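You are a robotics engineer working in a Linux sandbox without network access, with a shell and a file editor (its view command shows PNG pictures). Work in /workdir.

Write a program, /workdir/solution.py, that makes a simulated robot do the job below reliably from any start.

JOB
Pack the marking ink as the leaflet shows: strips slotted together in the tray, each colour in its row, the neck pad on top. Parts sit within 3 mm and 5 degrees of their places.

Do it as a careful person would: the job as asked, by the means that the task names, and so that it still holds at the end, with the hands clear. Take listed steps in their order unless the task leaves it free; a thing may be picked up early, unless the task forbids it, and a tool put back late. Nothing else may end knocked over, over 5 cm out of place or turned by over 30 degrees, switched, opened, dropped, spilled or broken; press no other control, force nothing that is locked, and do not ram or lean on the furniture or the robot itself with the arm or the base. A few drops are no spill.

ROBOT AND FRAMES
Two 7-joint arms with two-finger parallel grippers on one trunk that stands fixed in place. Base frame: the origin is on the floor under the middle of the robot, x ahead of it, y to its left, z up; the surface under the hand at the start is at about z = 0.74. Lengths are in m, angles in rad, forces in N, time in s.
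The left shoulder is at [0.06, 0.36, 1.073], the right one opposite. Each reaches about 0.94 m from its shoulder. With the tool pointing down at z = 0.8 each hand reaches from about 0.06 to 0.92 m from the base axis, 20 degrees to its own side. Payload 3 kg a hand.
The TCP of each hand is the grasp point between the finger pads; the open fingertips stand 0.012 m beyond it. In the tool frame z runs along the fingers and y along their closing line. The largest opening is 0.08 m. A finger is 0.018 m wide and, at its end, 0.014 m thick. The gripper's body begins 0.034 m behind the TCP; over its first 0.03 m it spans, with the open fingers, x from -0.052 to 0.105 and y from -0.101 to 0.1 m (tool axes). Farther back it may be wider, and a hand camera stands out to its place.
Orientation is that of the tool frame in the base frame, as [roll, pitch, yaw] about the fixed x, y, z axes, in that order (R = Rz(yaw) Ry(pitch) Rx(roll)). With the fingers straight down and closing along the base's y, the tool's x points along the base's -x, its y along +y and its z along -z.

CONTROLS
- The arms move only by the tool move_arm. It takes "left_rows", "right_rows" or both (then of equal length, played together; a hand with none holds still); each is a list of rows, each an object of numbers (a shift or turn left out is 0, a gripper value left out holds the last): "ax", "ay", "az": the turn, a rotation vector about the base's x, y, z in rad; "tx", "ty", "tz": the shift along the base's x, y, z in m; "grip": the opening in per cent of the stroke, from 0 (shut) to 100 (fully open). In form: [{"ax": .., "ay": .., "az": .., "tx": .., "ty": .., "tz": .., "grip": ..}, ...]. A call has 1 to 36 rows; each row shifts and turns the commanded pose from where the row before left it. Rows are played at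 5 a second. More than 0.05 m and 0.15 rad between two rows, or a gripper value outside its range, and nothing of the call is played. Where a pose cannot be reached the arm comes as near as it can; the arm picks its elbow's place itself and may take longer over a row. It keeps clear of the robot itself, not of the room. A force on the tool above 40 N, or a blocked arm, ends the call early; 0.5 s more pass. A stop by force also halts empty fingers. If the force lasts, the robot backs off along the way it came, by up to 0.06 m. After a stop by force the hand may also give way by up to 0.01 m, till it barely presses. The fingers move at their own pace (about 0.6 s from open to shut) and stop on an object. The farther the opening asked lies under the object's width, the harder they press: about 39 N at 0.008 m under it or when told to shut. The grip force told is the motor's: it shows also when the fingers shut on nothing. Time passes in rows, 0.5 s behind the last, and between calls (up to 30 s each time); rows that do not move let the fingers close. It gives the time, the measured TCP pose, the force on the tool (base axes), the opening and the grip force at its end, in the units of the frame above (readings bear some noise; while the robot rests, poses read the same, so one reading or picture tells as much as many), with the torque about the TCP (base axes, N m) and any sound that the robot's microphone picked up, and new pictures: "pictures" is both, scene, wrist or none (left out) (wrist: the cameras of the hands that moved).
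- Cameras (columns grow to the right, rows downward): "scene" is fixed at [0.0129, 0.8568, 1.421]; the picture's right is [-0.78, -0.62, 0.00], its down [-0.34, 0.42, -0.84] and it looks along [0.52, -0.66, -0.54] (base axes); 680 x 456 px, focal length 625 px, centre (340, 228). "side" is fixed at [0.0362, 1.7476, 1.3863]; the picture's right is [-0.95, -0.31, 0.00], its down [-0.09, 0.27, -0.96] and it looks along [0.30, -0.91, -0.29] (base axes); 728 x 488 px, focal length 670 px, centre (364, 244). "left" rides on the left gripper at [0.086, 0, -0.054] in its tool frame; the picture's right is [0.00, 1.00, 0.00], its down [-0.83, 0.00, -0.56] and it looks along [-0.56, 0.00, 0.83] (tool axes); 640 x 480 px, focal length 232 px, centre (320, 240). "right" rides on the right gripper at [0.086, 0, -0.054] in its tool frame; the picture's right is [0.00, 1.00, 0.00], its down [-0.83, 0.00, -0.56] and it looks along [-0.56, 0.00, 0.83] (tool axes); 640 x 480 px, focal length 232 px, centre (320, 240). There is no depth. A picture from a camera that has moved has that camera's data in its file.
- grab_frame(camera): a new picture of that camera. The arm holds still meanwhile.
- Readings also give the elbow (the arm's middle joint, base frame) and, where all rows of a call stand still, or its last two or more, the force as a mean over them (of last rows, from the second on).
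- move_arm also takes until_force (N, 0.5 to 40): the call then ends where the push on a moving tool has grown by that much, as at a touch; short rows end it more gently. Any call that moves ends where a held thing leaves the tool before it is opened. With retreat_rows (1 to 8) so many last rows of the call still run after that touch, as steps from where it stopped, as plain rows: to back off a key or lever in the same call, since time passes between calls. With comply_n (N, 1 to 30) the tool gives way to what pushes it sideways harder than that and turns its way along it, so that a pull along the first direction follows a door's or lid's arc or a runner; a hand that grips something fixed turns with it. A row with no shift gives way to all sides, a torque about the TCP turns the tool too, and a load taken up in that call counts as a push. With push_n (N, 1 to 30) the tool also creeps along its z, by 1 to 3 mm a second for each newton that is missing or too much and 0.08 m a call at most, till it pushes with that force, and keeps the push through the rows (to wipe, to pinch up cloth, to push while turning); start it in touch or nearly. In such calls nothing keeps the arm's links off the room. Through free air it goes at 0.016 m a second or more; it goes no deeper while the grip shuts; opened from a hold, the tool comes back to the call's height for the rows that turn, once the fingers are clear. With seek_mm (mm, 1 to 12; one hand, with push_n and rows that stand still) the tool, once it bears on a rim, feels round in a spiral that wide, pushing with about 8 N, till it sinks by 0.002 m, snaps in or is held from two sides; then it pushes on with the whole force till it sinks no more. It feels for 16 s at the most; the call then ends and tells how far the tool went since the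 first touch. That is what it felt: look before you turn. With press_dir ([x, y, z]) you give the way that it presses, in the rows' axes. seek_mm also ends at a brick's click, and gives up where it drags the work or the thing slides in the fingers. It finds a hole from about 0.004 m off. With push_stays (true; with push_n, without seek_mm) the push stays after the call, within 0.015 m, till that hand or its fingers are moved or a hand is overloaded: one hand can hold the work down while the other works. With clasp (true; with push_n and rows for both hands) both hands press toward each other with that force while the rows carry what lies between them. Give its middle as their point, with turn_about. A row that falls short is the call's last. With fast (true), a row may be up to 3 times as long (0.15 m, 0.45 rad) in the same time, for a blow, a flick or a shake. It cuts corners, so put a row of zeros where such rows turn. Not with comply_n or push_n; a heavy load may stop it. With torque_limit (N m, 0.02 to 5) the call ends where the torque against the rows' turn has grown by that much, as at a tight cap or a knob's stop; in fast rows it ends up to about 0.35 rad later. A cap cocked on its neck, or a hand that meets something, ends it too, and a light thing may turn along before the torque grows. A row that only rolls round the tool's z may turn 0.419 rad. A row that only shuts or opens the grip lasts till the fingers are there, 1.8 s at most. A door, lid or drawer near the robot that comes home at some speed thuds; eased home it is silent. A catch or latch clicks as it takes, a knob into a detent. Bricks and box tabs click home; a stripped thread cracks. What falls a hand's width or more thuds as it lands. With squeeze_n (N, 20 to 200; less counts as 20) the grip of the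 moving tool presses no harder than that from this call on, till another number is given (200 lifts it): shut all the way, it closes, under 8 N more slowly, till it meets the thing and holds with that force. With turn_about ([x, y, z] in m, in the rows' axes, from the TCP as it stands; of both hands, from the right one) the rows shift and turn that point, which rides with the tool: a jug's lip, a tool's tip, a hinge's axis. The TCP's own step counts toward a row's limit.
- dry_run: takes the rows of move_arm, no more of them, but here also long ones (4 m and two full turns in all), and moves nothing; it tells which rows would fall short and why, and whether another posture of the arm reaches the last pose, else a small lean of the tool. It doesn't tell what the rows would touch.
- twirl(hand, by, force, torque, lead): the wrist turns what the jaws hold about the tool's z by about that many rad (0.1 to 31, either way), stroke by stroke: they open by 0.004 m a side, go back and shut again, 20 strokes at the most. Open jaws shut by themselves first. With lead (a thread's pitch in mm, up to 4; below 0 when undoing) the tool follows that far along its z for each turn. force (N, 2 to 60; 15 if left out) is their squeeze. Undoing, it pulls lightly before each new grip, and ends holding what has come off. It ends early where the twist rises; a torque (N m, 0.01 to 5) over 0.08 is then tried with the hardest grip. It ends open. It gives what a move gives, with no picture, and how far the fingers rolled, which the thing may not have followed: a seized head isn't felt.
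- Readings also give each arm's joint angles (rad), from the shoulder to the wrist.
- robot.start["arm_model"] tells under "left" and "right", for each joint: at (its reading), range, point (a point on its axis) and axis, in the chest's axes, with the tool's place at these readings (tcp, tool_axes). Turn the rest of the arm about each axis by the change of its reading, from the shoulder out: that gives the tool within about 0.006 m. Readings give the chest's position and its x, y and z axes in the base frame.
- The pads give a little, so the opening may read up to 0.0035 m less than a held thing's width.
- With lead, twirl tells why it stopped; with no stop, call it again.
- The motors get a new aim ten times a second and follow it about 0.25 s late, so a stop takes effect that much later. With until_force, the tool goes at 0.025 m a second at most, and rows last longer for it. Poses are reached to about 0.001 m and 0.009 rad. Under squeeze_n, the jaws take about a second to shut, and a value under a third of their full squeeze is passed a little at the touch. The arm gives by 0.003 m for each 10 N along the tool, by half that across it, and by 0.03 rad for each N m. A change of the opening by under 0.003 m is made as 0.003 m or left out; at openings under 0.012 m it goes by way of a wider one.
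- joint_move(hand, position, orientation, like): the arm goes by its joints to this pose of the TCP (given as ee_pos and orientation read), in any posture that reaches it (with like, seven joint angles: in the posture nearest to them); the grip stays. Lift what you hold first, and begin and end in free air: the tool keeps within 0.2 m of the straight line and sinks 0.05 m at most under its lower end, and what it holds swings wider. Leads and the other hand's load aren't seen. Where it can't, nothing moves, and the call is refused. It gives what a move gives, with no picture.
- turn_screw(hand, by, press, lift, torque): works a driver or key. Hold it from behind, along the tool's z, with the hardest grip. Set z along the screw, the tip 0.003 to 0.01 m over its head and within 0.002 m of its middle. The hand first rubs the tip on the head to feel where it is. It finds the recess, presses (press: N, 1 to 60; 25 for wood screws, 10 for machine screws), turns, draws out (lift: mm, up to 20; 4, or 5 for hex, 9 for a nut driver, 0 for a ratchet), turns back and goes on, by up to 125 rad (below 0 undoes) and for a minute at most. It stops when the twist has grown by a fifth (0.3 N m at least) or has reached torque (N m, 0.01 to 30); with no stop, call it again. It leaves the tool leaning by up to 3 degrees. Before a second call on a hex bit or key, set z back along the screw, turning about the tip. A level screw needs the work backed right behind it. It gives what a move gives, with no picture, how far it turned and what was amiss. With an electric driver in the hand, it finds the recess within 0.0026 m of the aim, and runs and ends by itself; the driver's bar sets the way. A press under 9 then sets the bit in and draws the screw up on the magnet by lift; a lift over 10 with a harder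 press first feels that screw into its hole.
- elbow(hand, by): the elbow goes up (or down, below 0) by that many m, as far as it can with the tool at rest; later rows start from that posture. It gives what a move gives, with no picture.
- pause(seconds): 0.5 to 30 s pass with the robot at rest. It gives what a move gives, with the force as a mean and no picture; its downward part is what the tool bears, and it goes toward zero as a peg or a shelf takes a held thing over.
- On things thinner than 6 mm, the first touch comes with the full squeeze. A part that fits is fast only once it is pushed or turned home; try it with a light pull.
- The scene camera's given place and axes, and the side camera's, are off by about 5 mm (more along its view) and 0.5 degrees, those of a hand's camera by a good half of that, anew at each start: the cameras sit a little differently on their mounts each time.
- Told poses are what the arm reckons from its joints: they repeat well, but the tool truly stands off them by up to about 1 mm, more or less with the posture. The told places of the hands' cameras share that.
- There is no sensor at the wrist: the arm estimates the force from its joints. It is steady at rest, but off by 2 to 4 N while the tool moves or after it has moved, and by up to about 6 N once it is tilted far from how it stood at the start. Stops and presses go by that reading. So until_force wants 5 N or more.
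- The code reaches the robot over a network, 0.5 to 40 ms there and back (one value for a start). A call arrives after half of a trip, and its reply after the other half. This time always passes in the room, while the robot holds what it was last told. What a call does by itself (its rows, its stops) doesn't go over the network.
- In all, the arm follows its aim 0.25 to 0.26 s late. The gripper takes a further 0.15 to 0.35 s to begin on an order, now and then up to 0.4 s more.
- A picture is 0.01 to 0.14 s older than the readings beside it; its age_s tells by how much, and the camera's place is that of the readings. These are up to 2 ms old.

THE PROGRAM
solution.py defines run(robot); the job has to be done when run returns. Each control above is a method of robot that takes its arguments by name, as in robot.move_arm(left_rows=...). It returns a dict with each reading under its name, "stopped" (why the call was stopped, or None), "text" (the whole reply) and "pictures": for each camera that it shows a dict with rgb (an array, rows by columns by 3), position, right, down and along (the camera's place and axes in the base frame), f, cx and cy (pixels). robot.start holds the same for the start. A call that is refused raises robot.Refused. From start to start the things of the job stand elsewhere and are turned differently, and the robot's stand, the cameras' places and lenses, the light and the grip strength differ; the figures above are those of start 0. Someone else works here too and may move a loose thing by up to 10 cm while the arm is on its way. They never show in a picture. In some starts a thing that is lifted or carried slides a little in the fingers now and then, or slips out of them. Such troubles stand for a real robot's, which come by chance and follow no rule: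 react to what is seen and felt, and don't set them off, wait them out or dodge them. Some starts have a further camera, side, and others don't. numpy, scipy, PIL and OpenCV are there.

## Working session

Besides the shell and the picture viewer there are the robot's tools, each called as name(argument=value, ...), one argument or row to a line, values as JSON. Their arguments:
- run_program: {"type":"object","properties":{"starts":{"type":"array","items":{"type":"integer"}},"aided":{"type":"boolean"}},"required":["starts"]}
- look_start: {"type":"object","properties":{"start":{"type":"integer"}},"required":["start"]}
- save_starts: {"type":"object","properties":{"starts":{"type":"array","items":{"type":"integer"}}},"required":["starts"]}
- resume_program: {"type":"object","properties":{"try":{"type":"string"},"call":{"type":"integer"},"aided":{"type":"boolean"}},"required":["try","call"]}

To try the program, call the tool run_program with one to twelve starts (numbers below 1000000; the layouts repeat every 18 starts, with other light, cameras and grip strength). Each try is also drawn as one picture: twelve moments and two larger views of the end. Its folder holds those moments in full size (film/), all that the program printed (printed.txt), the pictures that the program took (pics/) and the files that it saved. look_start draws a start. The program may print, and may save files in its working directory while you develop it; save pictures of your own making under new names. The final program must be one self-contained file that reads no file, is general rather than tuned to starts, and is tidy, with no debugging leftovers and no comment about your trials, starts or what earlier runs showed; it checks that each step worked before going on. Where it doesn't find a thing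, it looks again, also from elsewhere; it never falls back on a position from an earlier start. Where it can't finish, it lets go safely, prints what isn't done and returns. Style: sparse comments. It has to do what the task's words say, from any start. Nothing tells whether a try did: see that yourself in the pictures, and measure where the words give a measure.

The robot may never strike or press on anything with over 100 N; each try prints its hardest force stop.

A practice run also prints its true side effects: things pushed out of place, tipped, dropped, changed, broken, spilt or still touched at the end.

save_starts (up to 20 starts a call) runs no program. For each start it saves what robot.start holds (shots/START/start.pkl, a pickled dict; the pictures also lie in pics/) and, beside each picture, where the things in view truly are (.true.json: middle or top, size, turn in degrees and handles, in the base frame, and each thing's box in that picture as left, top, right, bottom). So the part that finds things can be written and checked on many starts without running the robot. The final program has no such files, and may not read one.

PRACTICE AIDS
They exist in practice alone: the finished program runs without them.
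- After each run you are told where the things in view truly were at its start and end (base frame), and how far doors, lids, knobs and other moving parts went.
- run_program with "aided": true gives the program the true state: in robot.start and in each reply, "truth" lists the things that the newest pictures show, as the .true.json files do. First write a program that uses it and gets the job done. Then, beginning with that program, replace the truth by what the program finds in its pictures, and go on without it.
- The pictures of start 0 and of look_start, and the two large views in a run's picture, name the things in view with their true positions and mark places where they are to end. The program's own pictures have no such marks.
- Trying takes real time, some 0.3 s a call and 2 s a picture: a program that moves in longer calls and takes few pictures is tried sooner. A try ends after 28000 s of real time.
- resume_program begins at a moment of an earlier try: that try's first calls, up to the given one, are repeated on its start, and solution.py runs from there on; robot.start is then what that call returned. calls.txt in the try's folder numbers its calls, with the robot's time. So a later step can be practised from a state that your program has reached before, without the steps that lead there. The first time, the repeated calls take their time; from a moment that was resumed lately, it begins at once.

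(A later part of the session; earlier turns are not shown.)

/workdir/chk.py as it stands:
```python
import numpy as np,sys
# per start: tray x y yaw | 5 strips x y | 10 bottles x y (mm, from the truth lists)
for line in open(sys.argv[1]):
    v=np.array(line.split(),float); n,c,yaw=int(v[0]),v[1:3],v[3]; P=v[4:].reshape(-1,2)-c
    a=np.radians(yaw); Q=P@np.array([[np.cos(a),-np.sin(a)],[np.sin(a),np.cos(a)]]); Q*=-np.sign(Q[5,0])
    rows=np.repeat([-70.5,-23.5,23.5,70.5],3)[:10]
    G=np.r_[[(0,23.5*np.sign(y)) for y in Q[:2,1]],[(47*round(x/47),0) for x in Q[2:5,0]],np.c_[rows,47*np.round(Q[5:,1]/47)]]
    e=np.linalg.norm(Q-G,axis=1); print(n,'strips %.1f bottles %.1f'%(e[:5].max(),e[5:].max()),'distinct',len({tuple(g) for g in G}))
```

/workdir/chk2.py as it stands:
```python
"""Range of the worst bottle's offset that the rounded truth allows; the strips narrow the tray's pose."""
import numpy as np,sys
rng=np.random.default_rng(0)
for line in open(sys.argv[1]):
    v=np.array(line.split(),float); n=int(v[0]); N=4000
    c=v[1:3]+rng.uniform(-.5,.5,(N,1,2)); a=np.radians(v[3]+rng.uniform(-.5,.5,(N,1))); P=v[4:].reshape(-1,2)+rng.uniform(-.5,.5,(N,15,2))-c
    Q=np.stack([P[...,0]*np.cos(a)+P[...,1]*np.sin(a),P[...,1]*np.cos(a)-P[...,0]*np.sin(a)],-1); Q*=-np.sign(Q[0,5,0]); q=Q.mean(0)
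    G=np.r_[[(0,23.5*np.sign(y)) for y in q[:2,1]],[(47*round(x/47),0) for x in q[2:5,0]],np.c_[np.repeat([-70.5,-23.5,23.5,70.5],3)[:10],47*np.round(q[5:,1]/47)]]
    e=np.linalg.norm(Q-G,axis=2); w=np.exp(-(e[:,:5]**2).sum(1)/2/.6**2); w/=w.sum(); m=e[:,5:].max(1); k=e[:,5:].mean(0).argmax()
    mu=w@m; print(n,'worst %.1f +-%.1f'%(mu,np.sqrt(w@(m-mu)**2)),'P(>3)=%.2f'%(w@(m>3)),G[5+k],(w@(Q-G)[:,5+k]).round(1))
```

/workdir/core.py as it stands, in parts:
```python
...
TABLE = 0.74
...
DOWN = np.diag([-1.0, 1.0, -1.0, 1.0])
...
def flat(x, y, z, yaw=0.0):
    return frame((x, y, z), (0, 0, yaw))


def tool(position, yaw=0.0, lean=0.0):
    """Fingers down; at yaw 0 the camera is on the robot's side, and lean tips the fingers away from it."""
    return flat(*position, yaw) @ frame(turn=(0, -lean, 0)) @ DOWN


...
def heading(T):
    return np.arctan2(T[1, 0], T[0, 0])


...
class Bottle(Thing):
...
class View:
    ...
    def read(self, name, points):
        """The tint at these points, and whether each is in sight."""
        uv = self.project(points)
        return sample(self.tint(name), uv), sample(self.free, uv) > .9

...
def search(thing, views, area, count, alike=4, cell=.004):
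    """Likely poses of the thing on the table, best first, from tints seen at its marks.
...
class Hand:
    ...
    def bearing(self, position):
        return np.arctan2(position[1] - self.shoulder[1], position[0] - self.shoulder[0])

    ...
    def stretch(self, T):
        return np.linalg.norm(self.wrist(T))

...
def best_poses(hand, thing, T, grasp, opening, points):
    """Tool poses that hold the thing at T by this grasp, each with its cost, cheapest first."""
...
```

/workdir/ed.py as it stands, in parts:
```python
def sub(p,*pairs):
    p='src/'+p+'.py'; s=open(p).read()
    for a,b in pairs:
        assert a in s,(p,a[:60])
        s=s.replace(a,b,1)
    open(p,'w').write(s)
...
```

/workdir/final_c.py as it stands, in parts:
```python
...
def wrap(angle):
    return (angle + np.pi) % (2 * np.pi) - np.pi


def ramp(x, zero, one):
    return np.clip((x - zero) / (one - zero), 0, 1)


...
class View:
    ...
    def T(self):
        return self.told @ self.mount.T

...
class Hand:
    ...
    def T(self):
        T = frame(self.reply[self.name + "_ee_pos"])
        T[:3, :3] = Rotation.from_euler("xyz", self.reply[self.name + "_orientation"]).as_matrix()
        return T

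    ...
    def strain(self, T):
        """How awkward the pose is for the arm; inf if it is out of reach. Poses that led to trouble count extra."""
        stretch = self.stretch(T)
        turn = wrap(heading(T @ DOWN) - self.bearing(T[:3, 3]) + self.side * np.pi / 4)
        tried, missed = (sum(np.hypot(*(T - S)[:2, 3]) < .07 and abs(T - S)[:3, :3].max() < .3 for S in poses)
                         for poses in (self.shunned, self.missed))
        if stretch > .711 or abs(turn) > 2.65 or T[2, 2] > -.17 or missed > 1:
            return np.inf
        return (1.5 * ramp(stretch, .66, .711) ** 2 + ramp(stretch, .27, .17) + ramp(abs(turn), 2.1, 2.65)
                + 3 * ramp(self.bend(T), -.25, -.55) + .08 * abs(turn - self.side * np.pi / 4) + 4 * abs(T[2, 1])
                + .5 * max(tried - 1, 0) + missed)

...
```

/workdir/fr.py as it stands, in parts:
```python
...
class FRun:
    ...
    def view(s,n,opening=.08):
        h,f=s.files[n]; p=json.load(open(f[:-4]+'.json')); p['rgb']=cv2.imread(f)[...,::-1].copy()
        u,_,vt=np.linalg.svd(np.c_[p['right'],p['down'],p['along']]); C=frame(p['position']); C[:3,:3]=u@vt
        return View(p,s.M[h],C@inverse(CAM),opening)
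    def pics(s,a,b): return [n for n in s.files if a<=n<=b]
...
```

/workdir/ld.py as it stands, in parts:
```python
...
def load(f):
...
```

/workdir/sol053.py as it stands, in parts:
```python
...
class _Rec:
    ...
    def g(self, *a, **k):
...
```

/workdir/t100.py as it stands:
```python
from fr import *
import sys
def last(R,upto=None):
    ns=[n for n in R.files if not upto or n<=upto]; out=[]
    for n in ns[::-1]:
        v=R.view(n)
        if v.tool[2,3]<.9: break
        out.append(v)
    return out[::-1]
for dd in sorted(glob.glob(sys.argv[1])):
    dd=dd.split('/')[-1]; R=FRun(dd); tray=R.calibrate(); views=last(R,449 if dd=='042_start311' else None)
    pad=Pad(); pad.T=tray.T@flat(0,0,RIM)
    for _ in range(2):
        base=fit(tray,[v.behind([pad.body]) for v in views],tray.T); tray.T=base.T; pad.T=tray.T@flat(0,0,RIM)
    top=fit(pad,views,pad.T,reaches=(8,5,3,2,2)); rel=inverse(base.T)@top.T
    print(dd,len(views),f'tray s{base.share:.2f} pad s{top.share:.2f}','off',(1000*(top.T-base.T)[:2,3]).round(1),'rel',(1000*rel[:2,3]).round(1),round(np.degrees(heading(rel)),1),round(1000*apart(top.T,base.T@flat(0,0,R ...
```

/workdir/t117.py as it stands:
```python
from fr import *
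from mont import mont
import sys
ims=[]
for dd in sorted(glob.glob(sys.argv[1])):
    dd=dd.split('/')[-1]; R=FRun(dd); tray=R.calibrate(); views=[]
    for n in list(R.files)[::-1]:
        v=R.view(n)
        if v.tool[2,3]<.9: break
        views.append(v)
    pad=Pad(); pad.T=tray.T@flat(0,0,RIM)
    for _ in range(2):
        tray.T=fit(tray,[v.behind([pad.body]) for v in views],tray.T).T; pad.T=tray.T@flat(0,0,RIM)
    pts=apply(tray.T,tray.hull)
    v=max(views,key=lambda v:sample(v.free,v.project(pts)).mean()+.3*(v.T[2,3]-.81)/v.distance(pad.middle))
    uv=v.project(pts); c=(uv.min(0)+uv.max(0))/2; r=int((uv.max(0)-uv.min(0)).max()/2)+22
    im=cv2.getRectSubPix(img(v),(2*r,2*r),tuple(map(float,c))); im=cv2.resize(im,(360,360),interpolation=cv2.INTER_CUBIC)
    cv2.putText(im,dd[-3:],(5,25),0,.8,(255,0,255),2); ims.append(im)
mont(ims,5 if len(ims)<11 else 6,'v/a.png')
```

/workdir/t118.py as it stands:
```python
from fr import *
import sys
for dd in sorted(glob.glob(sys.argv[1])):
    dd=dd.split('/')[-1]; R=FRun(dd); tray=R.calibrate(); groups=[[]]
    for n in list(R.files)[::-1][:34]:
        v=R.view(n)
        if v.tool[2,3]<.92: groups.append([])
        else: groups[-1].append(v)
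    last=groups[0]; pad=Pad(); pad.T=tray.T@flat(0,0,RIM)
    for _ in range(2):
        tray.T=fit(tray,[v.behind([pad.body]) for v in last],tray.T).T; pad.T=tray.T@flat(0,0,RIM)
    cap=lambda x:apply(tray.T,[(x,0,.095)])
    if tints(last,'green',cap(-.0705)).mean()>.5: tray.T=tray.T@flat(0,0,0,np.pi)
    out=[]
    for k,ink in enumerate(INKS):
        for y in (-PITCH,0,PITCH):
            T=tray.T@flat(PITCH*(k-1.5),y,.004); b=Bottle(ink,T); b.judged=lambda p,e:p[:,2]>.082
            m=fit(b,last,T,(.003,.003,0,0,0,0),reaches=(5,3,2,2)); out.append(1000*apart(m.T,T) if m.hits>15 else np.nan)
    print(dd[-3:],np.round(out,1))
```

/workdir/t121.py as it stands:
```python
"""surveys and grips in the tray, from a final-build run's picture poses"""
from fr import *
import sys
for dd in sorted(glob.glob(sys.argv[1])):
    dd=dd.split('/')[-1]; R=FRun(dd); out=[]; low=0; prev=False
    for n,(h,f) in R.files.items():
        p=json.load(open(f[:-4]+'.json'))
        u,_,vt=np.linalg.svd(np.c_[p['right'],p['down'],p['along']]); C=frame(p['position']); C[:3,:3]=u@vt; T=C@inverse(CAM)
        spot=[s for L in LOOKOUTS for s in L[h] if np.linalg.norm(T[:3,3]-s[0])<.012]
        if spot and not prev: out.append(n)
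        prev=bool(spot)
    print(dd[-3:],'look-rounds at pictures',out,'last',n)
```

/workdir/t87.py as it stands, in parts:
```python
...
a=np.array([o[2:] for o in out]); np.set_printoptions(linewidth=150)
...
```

```bash
cd /workdir && cat > d055.txt <<'E'
520 651 -22 -91 628 -21 674 -22 652 25 651 -22 651 -68 700 48 651 48 606 49 652 1 698 1 604 2 698 -47 651 -46 604 -46 603 -92
521 663 214 -91 640 215 687 214 665 262 664 215 663 167 666 285 619 285 713 283 712 237 663 238 617 237 711 189 662 189 617 192 616 143
522 624 143 6 621 166 626 119 577 137 624 143 670 147 699 104 694 151 689 197 646 145 642 191 652 98 601 140 595 187 606 93 549 181
523 536 176 109 514 169 559 184 552 132 536 177 521 221 557 257 469 228 514 242 573 212 529 198 484 183 588 169 499 139 543 153 559 109
524 735 82 -87 712 80 759 82 733 128 735 81 738 34 731 151 778 154 684 148 733 104 687 101 781 107 735 57 689 54 784 62 740 11
525 751 7 91 775 8 728 7 752 -39 751 7 750 54 749 78 704 76 796 80 796 33 750 32 704 29 799 -15 705 -18 751 -17 800 -61
526 560 -46 -84 537 -49 583 -43 565 -93 555 1 560 -46 599 29 505 19 552 25 511 -28 557 -22 604 -17 610 -65 517 -75 562 -68 521 -121
527 678 39 96 655 36 702 42 673 86 678 39 684 -8 624 104 670 109 717 114 629 57 675 63 722 67 634 10 728 20 681 17 685 -31
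528 585 37 -91 561 38 608 37 584 -9 586 85 584 37 586 107 633 106 539 108 632 61 585 60 538 60 585 14 631 12 538 14 584 -34
529 588 183 42 605 166 573 200 623 215 588 183 554 151 609 265 640 230 674 196 638 164 606 197 575 233 601 133 571 166 539 202 568 100
E
python chk.py d055.txt; python chk2.py d055.txt; cat runs/055_*/printed.txt | head; (python t118.py 'runs/055_*' > o1.txt &  python t100.py 'runs/055_*' > o2.txt; wait); cat o1.txt o2.txt; python t121.py 'runs/055_*'; python t117.py 'runs/055_*'; python -c "
import cv2; im=cv2.imread('v/a.png'); cv2.imwrite('v/a.png',cv2.resize(im,None,fx=.7,fy=.7,interpolation=cv2.INTER_AREA))"
```

```text
520 strips 1.3 bottles 1.4 distinct 15
521 strips 1.6 bottles 1.9 distinct 15
522 strips 1.2 bottles 1.4 distinct 15
523 strips 1.0 bottles 1.5 distinct 15
524 strips 1.3 bottles 2.1 distinct 15
525 strips 1.0 bottles 2.3 distinct 15
526 strips 0.7 bottles 1.5 distinct 15
527 strips 1.1 bottles 1.5 distinct 15
528 strips 1.0 bottles 1.4 distinct 15
529 strips 1.4 bottles 2.3 distinct 15
520 worst 1.8 +-0.3 P(>3)=0.00 [ 23.5 -47. ] [1.5 0.3]
521 worst 2.3 +-0.3 P(>3)=0.01 [-70.5  47. ] [0.9 1.4]
522 worst 1.5 +-0.3 P(>3)=0.00 [-23.5   0. ] [1.2 0.1]
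523 worst 2.0 +-0.3 P(>3)=0.00 [-23.5  47. ] [ 1.7 -0.6]
524 worst 2.2 +-0.3 P(>3)=0.00 [ 23.5 -47. ] [ 1.7 -0.6]
525 worst 2.3 +-0.4 P(>3)=0.04 [-23.5  47. ] [-1.4 -1.7]
526 worst 1.8 +-0.3 P(>3)=0.00 [ 23.5 -47. ] [0.8 1.2]
527 worst 1.6 +-0.3 P(>3)=0.00 [23.5  0. ] [-1.3  0.4]
528 worst 1.8 +-0.3 P(>3)=0.00 [-23.5  47. ] [-1.1 -0.2]
529 worst 2.2 +-0.3 P(>3)=0.00 [-70.5  47. ] [-1.7  1. ]
520 [1.  0.7 0.9 0.4 0.7 0.7 0.8 0.9 0.8 0.  1.  1.5]
521 [1.4 0.8 0.6 1.1 1.3 1.  0.5 1.8 1.  1.2 0.3 0.5]
522 [0.5 0.2 0.8 0.4 1.7 1.4 0.5 0.7 0.2 0.1 1.8 1.5]
523 [0.7 0.6 1.1 0.8 0.4 1.  0.2 0.6 0.2 0.2 0.7 1. ]
524 [1.3 0.9 0.2 1.2 1.5 0.6 1.5 1.5 0.9 0.6 0.9 0.8]
525 [1.4 0.7 1.7 0.3 1.5 1.6 1.  1.6 0.5 1.6 0.9 1.3]
526 [0.6 0.1 1.5 0.9 0.8 1.  0.9 1.2 1.4 0.9 0.1 0.9]
527 [0.3 0.2 0.5 0.4 0.6 0.4 0.4 1.  0.4 0.7 1.1 0.6]
528 [0.6 0.3 0.3 1.5 0.1 1.  0.9 0.9 0.9 0.6 0.6 0.4]
529 [0.5 1.2 1.3 1.5 2.  0.8 0.7 1.4 1.2 1.3 2.  1.4]
055_start520 9 tray s1.00 pad s0.75 off [0.5 0.4] rel [ 0.4 -0.5] -0.3 0.6
055_start521 10 tray s0.99 pad s0.61 off [ 0.1 -0.8] rel [-0.8 -0.1] 0.3 0.8
055_start522 10 tray s0.88 pad s0.64 off [ 0.1 -1. ] rel [-0.  -1.1] -0.1 1.1
055_start523 10 tray s0.94 pad s0.70 off [-0.1 -0.9] rel [-0.8  0.4] 0.2 0.9
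055_start524 9 tray s1.00 pad s0.66 off [0.9 0. ] rel [-0.  -0.9] -0.1 0.9
055_start525 8 tray s0.98 pad s0.74 off [1. 0.] rel [ 0. -1.] 0.3 1.0
055_start526 10 tray s1.00 pad s0.67 off [-1.1 -0.1] rel [0.  1.1] 0.2 1.1
055_start527 9 tray s1.00 pad s0.79 off [-0.2  0.6] rel [0.6 0.1] 0.1 0.6
055_start528 11 tray s0.89 pad s0.66 off [0.6 0.2] rel [ 0.2 -0.6] 0.2 0.6
055_start529 10 tray s0.99 pad s0.53 off [-0.1  0.7] rel [0.4 0.6] 0.1 0.7
520 look-rounds at pictures [2, 289] last 337
521 look-rounds at pictures [2] last 315
522 look-rounds at pictures [2, 35] last 328
523 look-rounds at pictures [2, 175, 299, 309, 321, 331] last 393
524 look-rounds at pictures [2] last 317
525 look-rounds at pictures [2, 134] last 422
526 look-rounds at pictures [2, 264] last 330
527 look-rounds at pictures [2] last 318
528 look-rounds at pictures [2] last 344
529 look-rounds at pictures [2] last 319
```

View /workdir/v/a.png

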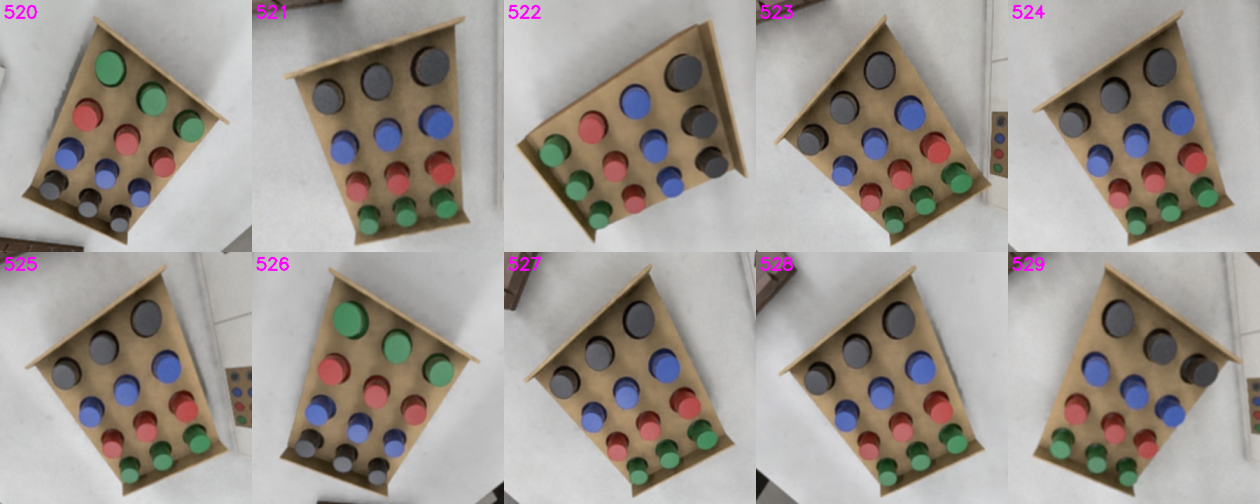

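```bash
cd /workdir && cat > t125.py <<'E'
import pickle,sys,numpy as np
f=open(sys.argv[1]+'/log.pkl','rb'); a,b=int(sys.argv[2]),int(sys.argv[3]); n=0
while True:
    try: name,kw,r=pickle.load(f)
    except EOFError: break
    if a<=n<=b:
        k=[k for k in kw if k.endswith('rows')]
        s=sum(np.array([[x.get(c,0) for c in ('tx','ty','tz')] for x in kw[k[0]]]),0).round(3) if k else ''
        print(n,name,k,len(kw[k[0]]) if k else '',s)
        if name=='dry_run': print('    ',r['text'][:300])
        else:
            h=k[0].split('_')[0] if k else kw.get('hand')
            print('    ',r.get('stopped'),r[h+'_ee_pos'],r[h+'_orientation'],r[h+'_joint angles'],r[h+'_elbow'],r[h+'_contact_force']); print('    ',r['text'][:160].replace('\n',' '))
    n+=1
E
python t125.py runs/053_start505 242 246; python t125.py runs/053_start505 253 259 | cut -c1-250; cat > t126.py <<'E'
from fr import *
import sys
R=FRun(sys.argv[1])
for n in R.pics(int(sys.argv[2]),int(sys.argv[3])):
    v=R.view(n); print(n,R.files[n][0],v.tool[:3,3].round(3),v.tool[:3,2].round(2),'%.0f'%np.degrees(heading(v.tool@DOWN)))
E
python t126.py 055_start523 290 348 | grep -v " 1.06 \| 1.061\| 1.059\| 1.058\| 1.062"
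```

```text
242 move_arm ['right_rows'] 18 [-0.182 -0.592  0.172]
     None [0.3299, -0.4997, 1.1198] [3.14, 0.0, -3.138] [-0.597, -0.829, 0.096, 2.66, 0.075, 1.311, -0.555] [-0.082, -0.2539, 1.347] [2.1, 2.4, -1.9]
     clock: 415.2 left_ee_pos: [0.3297, 0.4996, 1.1198] left_orientation: [-3.137, -0.002, 3.133] left_contact_force: [-0.8, -0.6, 0.7] left_wrist_torque: [0.03, -0.
243 dry_run ['left_rows'] 35 [ 0.271 -0.377 -0.288]
     every row is in reach
244 move_arm ['left_rows'] 22 [-0.015 -0.784 -0.172]
     None [0.3151, -0.2834, 0.9479] [3.136, -0.005, 1.968] [-1.457, -0.656, 2.529, 1.573, 0.41, 1.049, -0.209] [0.0788, 0.11, 1.282] [-0.7, 0.4, 1.4]
     clock: 421.8 left_ee_pos: [0.3151, -0.2834, 0.9479] left_orientation: [3.136, -0.005, 1.968] left_contact_force: [-0.7, 0.4, 1.4] left_wrist_torque: [-0.1, -0.0
245 move_arm ['left_rows'] 4 [ 0.    -0.001 -0.09 ]
     None [0.315, -0.2842, 0.9288] [3.136, -0.004, 1.968] [-1.665, -0.618, 2.8, 1.592, 0.23, 0.976, -0.11] [0.1109, 0.1169, 1.2861] [-0.8, 0.1, 1.4]
     clock: 423.1 left_ee_pos: [0.315, -0.2842, 0.9288] left_orientation: [3.136, -0.004, 1.968] left_contact_force: [-0.8, 0.1, 1.4] left_wrist_torque: [-0.06, 0.03
246 move_arm ['left_rows'] 2 [-0.   -0.    0.03]
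     None [0.3145, -0.2843, 0.9584] [3.138, -0.002, 1.969] [-1.587, -0.597, 2.697, 1.571, 0.279, 1.04, -0.136] [0.0991, 0.1213, 1.292] [0.2, -0.6, 0.3]
     clock: 424.0 left_ee_pos: [0.3145, -0.2843, 0.9584] left_orientation: [3.138, -0.002, 1.969] left_contact_force: [0.2, -0.6, 0.3] left_wrist_torque: [-0.03, 0.1
253 move_arm ['right_rows'] 11 [-0.37  -0.099  0.06 ]
     None [0.3294, -0.4986, 1.1193] [3.138, 0.002, 3.135] [-0.728, -0.846, 0.201, 2.662, 0.159, 1.319, -0.627] [-0.066, -0.2261, 1.3429] [2.0, -0.2, -0.9]
     clock: 450.4 left_ee_pos: [0.3301, 0.4997, 1.12] left_orientation: [3.14, 0.002, -3.14] left_contact_force: [0.6, -0.7, 0.5] left_wrist_torque: [-0.01, 0.17, -0
254 dry_run ['left_rows'] 35 [ 0.272 -0.377 -0.288]
     every row is in reach
255 move_arm ['left_rows'] 22 [-0.016 -0.784 -0.172]
     None [0.313, -0.2833, 0.9475] [3.14, -0.003, 1.571] [0.552, 0.744, 0.829, 1.566, -0.597, 1.103, -0.045] [0.245, 0.1751, 1.2681] [0.3, 0.5, 1.2]
     clock: 455.6 left_ee_pos: [0.313, -0.2833, 0.9475] left_orientation: [3.14, -0.003, 1.571] left_contact_force: [0.3, 0.5, 1.2] left_wrist_torque: [-0.07, 0.2, -
256 move_arm ['left_rows'] 4 [ 0.002 -0.    -0.09 ]
     None [0.3144, -0.2833, 0.8582] [-3.138, 0.002, 1.572] [0.583, 0.876, 0.763, 1.585, -0.695, 0.97, 0.002] [0.263, 0.1581, 1.229] [-0.7, -1.3, 0.6]
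     clock: 457.0 left_ee_pos: [0.3144, -0.2833, 0.8582] left_orientation: [-3.138, 0.002, 1.572] left_contact_force: [-0.7, -1.3, 0.6] left_wrist_torque: [0.06, -0.
257 move_arm ['left_rows'] 2 [ 0.   -0.   -0.03]
     None [0.3147, -0.284, 0.8282] [-3.138, 0.002, 1.571] [0.607, 0.923, 0.728, 1.573, -0.719, 0.93, 0.012] [0.266, 0.1501, 1.2143] [-1.5, -1.0, 3.0]
     clock: 458.9 left_ee_pos: [0.3147, -0.284, 0.8282] left_orientation: [-3.138, 0.002, 1.571] left_contact_force: [-1.5, -1.0, 3.0] left_wrist_torque: [0.13, -0.0
258 move_arm ['left_rows'] 1 [0 0 0]
     None [0.3147, -0.284, 0.8283] [-3.138, 0.002, 1.571] [0.606, 0.923, 0.728, 1.573, -0.719, 0.93, 0.012] [0.266, 0.1501, 1.2143] [-1.4, -1.0, 3.0]
     clock: 460.1 left_ee_pos: [0.3147, -0.284, 0.8283] left_orientation: [-3.138, 0.002, 1.571] left_contact_force: [-1.4, -1.0, 3.0] left_mean force: [-1.45, -1.06
259 move_arm ['left_rows'] 5 [0.   0.   0.12]
     None [0.315, -0.2845, 0.9489] [-3.138, 0.002, 1.571] [0.552, 0.744, 0.826, 1.559, -0.588, 1.103, -0.052] [0.2449, 0.1751, 1.2681] [-1.1, -1.0, 0.9]
     clock: 461.7 left_ee_pos: [0.315, -0.2845, 0.9489] left_orientation: [-3.138, 0.002, 1.571] left_contact_force: [-1.1, -1.0, 0.9] left_wrist_torque: [0.04, -0.0
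293 right [0.515 0.094 0.948] [ 0.01  0.01 -1.  ] 63
296 left [ 0.314 -0.286  0.948] [ 0. -0. -1.] -68
301 left [0.64 0.14 1.06] [-0.2   0.   -0.98] 0
307 left [ 0.316 -0.286  0.948] [-0. -0. -1.] -90
318 left [ 0.315 -0.276  0.951] [ 0.01 -0.   -1.  ] -45
328 left [ 0.316 -0.276  0.952] [ 0.  0. -1.] -111
338 left [ 0.316 -0.285  0.948] [ 0. -0. -1.] -23
341 left [ 0.315 -0.284  0.83 ] [ 0. -0. -1.] -23
345 left [0.605 0.124 0.95 ] [ 0.01 -0.   -1.  ] -26
```

```bash
cd /workdir && cat > t127.py <<'E'
import glob,re,numpy as np
rows=[]
for f in sorted(glob.glob('runs/0[2-5]*/dbg.txt')):
    L=open(f).read().split('\n')
    for i,l in enumerate(L):
        m=re.search(r'choose == (\w+) (\w+) bottle grasp (\S+) lean (\S+)/\S+ roll \S+ pick (\S+)',l)
        if not m or i+3>=len(L): continue
        r=re.search(r'refresh \w+ bottle \(([^,]+),([^,]+),0.7400',L[i+1])
        if not r: continue
        j=next((k for k in range(i+1,len(L)) if 'choose' in L[k] or 'seated' in L[k] or 'survey' in L[k]),len(L))
        short=[x for x in L[i+1:j] if 'TROUBLE' in x and ('short' in x or 'clear way' in x or 'blocked' in x)]
        x,y=float(r[1]),float(r[2]); s=1 if m[1]=='left' else -1
        rows.append((s,-s*np.degrees(np.arctan2(y-.36*s,x-.06)),float(m[5]),bool(short),x,y,float(m[4]),f[5:-8],short[:1]))
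A=np.array([r[:7] for r in rows],float); print(len(A))
for lo in range(30,80,5):
    k=(A[:,0]>0)&(A[:,1]>=lo)&(A[:,1]<lo+5); print('left across',lo,k.sum(),int(A[k,3].sum()))
for lo in np.arange(.16,.32,.02):
    k=(A[:,0]<0)&(A[:,2]>=lo)&(A[:,2]<lo+.02); print('right stretch %.2f'%lo,k.sum(),int(A[k,3].sum()))
for r in rows:
    if r[3]: print(r[0],'%.0f'%r[1],r[2],r[4:8],r[8][0][11:70])
E
python t127.py | cut -c1-150 | head -60; cat > t128.py <<'E'
from core import *
class Rb: start={'left_ee_pos':[.33,.5,1.12],'right_ee_pos':[.33,-.5,1.12],'left_orientation':[np.pi,0,np.pi],'right_orientation':[np.pi,0,np.pi]}
H=[Hand(Rb,n) for n in ('left','right')]
for xy in ((.315,-.285),(.306,-.248),(.374,-.287),(.298,-.22),(.263,-.085),(.251,-.143),(.375,-.335),(.357,-.202),(.337,-.133)):
    b=Bottle('green',flat(*xy,TABLE)); s=''
    for h in H:
        o=sorted(((g.cost+c,g.cost,h.stretch(p)) for g in b.grasps if g.use=='pack' for c,p in best_poses(h,b,b.T,g,g.wide,np.zeros((0,3)))[:1]))[:2]
        s+=' %s %.0f %s'%(h.name,np.degrees(h.bearing(xy)),np.round(o,2).tolist())
    print(xy,s)
E
python t128.py
```

```text
1438
left across 30 39 0
left across 35 79 0
left across 40 91 0
left across 45 89 0
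left across 50 102 0
left across 55 49 0
left across 60 74 0
left across 65 32 8
left across 70 0 0
left across 75 0 0
right stretch 0.16 0 0
right stretch 0.18 0 0
right stretch 0.20 0 0
right stretch 0.22 16 0
right stretch 0.24 13 0
right stretch 0.26 15 0
right stretch 0.28 32 0
right stretch 0.30 38 0
1 68 0.605 (0.3148, -0.2841, -0.0, '020_start55') 240 431.5 step the arm fell short
1 68 0.57 (0.3057, -0.2485, -0.0, '023_start202') 221 413.0 step the arm fell short
1 68 0.606 (0.315, -0.2843, -0.0, '024_start217') 228 422.1 step the arm fell short
-1 21 0.597 (0.6985, -0.1133, -0.0, '025_start228') 302 618.1 put the arm fell short
1 68 0.606 (0.3151, -0.2839, -0.0, '028_start253') 498 1078.2 step the arm fell short
1 68 0.571 (0.3057, -0.2486, -0.0, '028_start256') 256 480.2 step the arm fell short
1 68 0.571 (0.3071, -0.2479, -0.0, '045_start400') 224 385.7 step the arm fell short
1 68 0.57 (0.3067, -0.2481, -0.0, '050_start436') 508 1001.0 step the arm fell short
1 68 0.606 (0.3151, -0.2848, -0.0, '053_start505') 245 423.1 step the arm fell short
(0.315, -0.285)  left -68 [[0.0, 0.0, 0.61], [0.24, 0.24, 0.58]] right 16 [[0.84, 0.84, 0.27], [0.86, 0.6, 0.24]]
(0.306, -0.248)  left -68 [[0.0, 0.0, 0.57], [0.24, 0.24, 0.55]] right 24 [[0.82, 0.6, 0.25], [0.84, 0.0, 0.19]]
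(0.374, -0.287)  left -64 [[0.0, 0.0, 0.63], [0.24, 0.24, 0.61]] right 13 [[0.33, 0.3, 0.27], [0.33, 0.0, 0.24]]
(0.298, -0.22)  left -68 [[0.0, 0.0, 0.54], [0.24, 0.24, 0.52]] right 30 [[0.76, 0.6, 0.25], [0.78, 0.0, 0.19]]
(0.263, -0.085)  left -65 [[0.0, 0.0, 0.4], [0.24, 0.24, 0.38]] right 54 [[0.14, 0.0, 0.26], [0.3, 0.3, 0.29]]
(0.251, -0.143)  left -69 [[0.0, 0.0, 0.45], [0.24, 0.24, 0.43]] right 49 [[0.64, 0.6, 0.27], [0.66, 0.0, 0.2]]
(0.375, -0.335)  left -66 [[0.23, 0.0, 0.68], [0.24, 0.24, 0.65]] right 5 [[0.39, 0.3, 0.26], [0.39, 0.0, 0.23]]
(0.357, -0.202)  left -62 [[0.0, 0.0, 0.55], [0.24, 0.24, 0.53]] right 28 [[0.19, 0.0, 0.25], [0.3, 0.3, 0.28]]
(0.337, -0.133)  left -61 [[0.0, 0.0, 0.48], [0.24, 0.24, 0.46]] right 39 [[0.0, 0.0, 0.27], [0.3, 0.3, 0.3]]
```

```bash
cd /workdir && cp -r src src_v11 && grep -n "def ramp" -A3 src/a_geom.py && python - <<'E'
from ed import sub
sub('d_hand',('''        stretch = self.stretch(T)
        turn = wrap(heading(T @ DOWN) - self.bearing(T[:3, 3]) + self.side * np.pi / 4)
        tried, missed = (sum(np.hypot(*(T - S)[:2, 3]) < .07 and abs(T - S)[:3, :3].max() < .3 for S in poses)
                         for poses in (self.shunned, self.missed))
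''','''        stretch, bearing = self.stretch(T), self.bearing(T[:3, 3])
        turn = wrap(heading(T @ DOWN) - bearing + self.side * np.pi / 4)
        near = [[S for S in poses if np.hypot(*(T - S)[:2, 3]) < .07] for poses in (self.shunned, self.missed)]
        tried, missed = (sum(abs(T - S)[:3, :3].max() < .3 for S in poses) for poses in near)
'''),('''                + .5 * max(tried - 1, 0) + missed)''','''                + 1.5 * ramp(-self.side * bearing, 1.08, 1.2) + .5 * max(tried - 1, 0) + missed + .3 * len(near[1]))'''))
E
python build.py && python t128.py && python build.py final && diff solution.py final_c.py; awk 'length>120' solution.py | wc -l; cp solution.py final_d.py
```

```text
37:def ramp(x, zero, one):
38-    return np.clip((x - zero) / (one - zero), 0, 1)
39-
40-
(0.315, -0.285)  left -68 [[1.43, 0.0, 0.61], [1.67, 0.24, 0.58]] right 16 [[0.84, 0.84, 0.27], [0.86, 0.6, 0.24]]
(0.306, -0.248)  left -68 [[1.33, 0.0, 0.57], [1.57, 0.24, 0.55]] right 24 [[0.82, 0.6, 0.25], [0.84, 0.0, 0.19]]
(0.374, -0.287)  left -64 [[0.49, 0.0, 0.63], [0.73, 0.24, 0.61]] right 13 [[0.33, 0.3, 0.27], [0.33, 0.0, 0.24]]
(0.298, -0.22)  left -68 [[1.27, 0.0, 0.54], [1.51, 0.24, 0.52]] right 30 [[0.76, 0.6, 0.25], [0.78, 0.0, 0.19]]
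(0.263, -0.085)  left -65 [[0.79, 0.0, 0.4], [1.03, 0.24, 0.38]] right 54 [[0.14, 0.0, 0.26], [0.3, 0.3, 0.29]]
(0.251, -0.143)  left -69 [[1.5, 0.0, 0.45], [1.74, 0.24, 0.43]] right 49 [[0.64, 0.6, 0.27], [0.66, 0.0, 0.2]]
(0.375, -0.335)  left -66 [[1.05, 0.0, 0.68], [1.06, 0.24, 0.65]] right 5 [[0.39, 0.3, 0.26], [0.39, 0.0, 0.23]]
(0.357, -0.202)  left -62 [[0.06, 0.0, 0.55], [0.3, 0.24, 0.53]] right 28 [[0.19, 0.0, 0.25], [0.3, 0.3, 0.28]]
(0.337, -0.133)  left -61 [[0.0, 0.0, 0.48], [0.24, 0.24, 0.46]] right 39 [[0.0, 0.0, 0.27], [0.3, 0.3, 0.3]]
816,819c816,819
<         stretch, bearing = self.stretch(T), self.bearing(T[:3, 3])
<         turn = wrap(heading(T @ DOWN) - bearing + self.side * np.pi / 4)
<         near = [[S for S in poses if np.hypot(*(T - S)[:2, 3]) < .07] for poses in (self.shunned, self.missed)]
<         tried, missed = (sum(abs(T - S)[:3, :3].max() < .3 for S in poses) for poses in near)
---
>         stretch = self.stretch(T)
>         turn = wrap(heading(T @ DOWN) - self.bearing(T[:3, 3]) + self.side * np.pi / 4)
>         tried, missed = (sum(np.hypot(*(T - S)[:2, 3]) < .07 and abs(T - S)[:3, :3].max() < .3 for S in poses)
>                          for poses in (self.shunned, self.missed))
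824c824
<                 + 1.5 * ramp(-self.side * bearing, 1.08, 1.2) + .5 * max(tried - 1, 0) + missed + .3 * len(near[1]))
---
>                 + .5 * max(tried - 1, 0) + missed)
0
```

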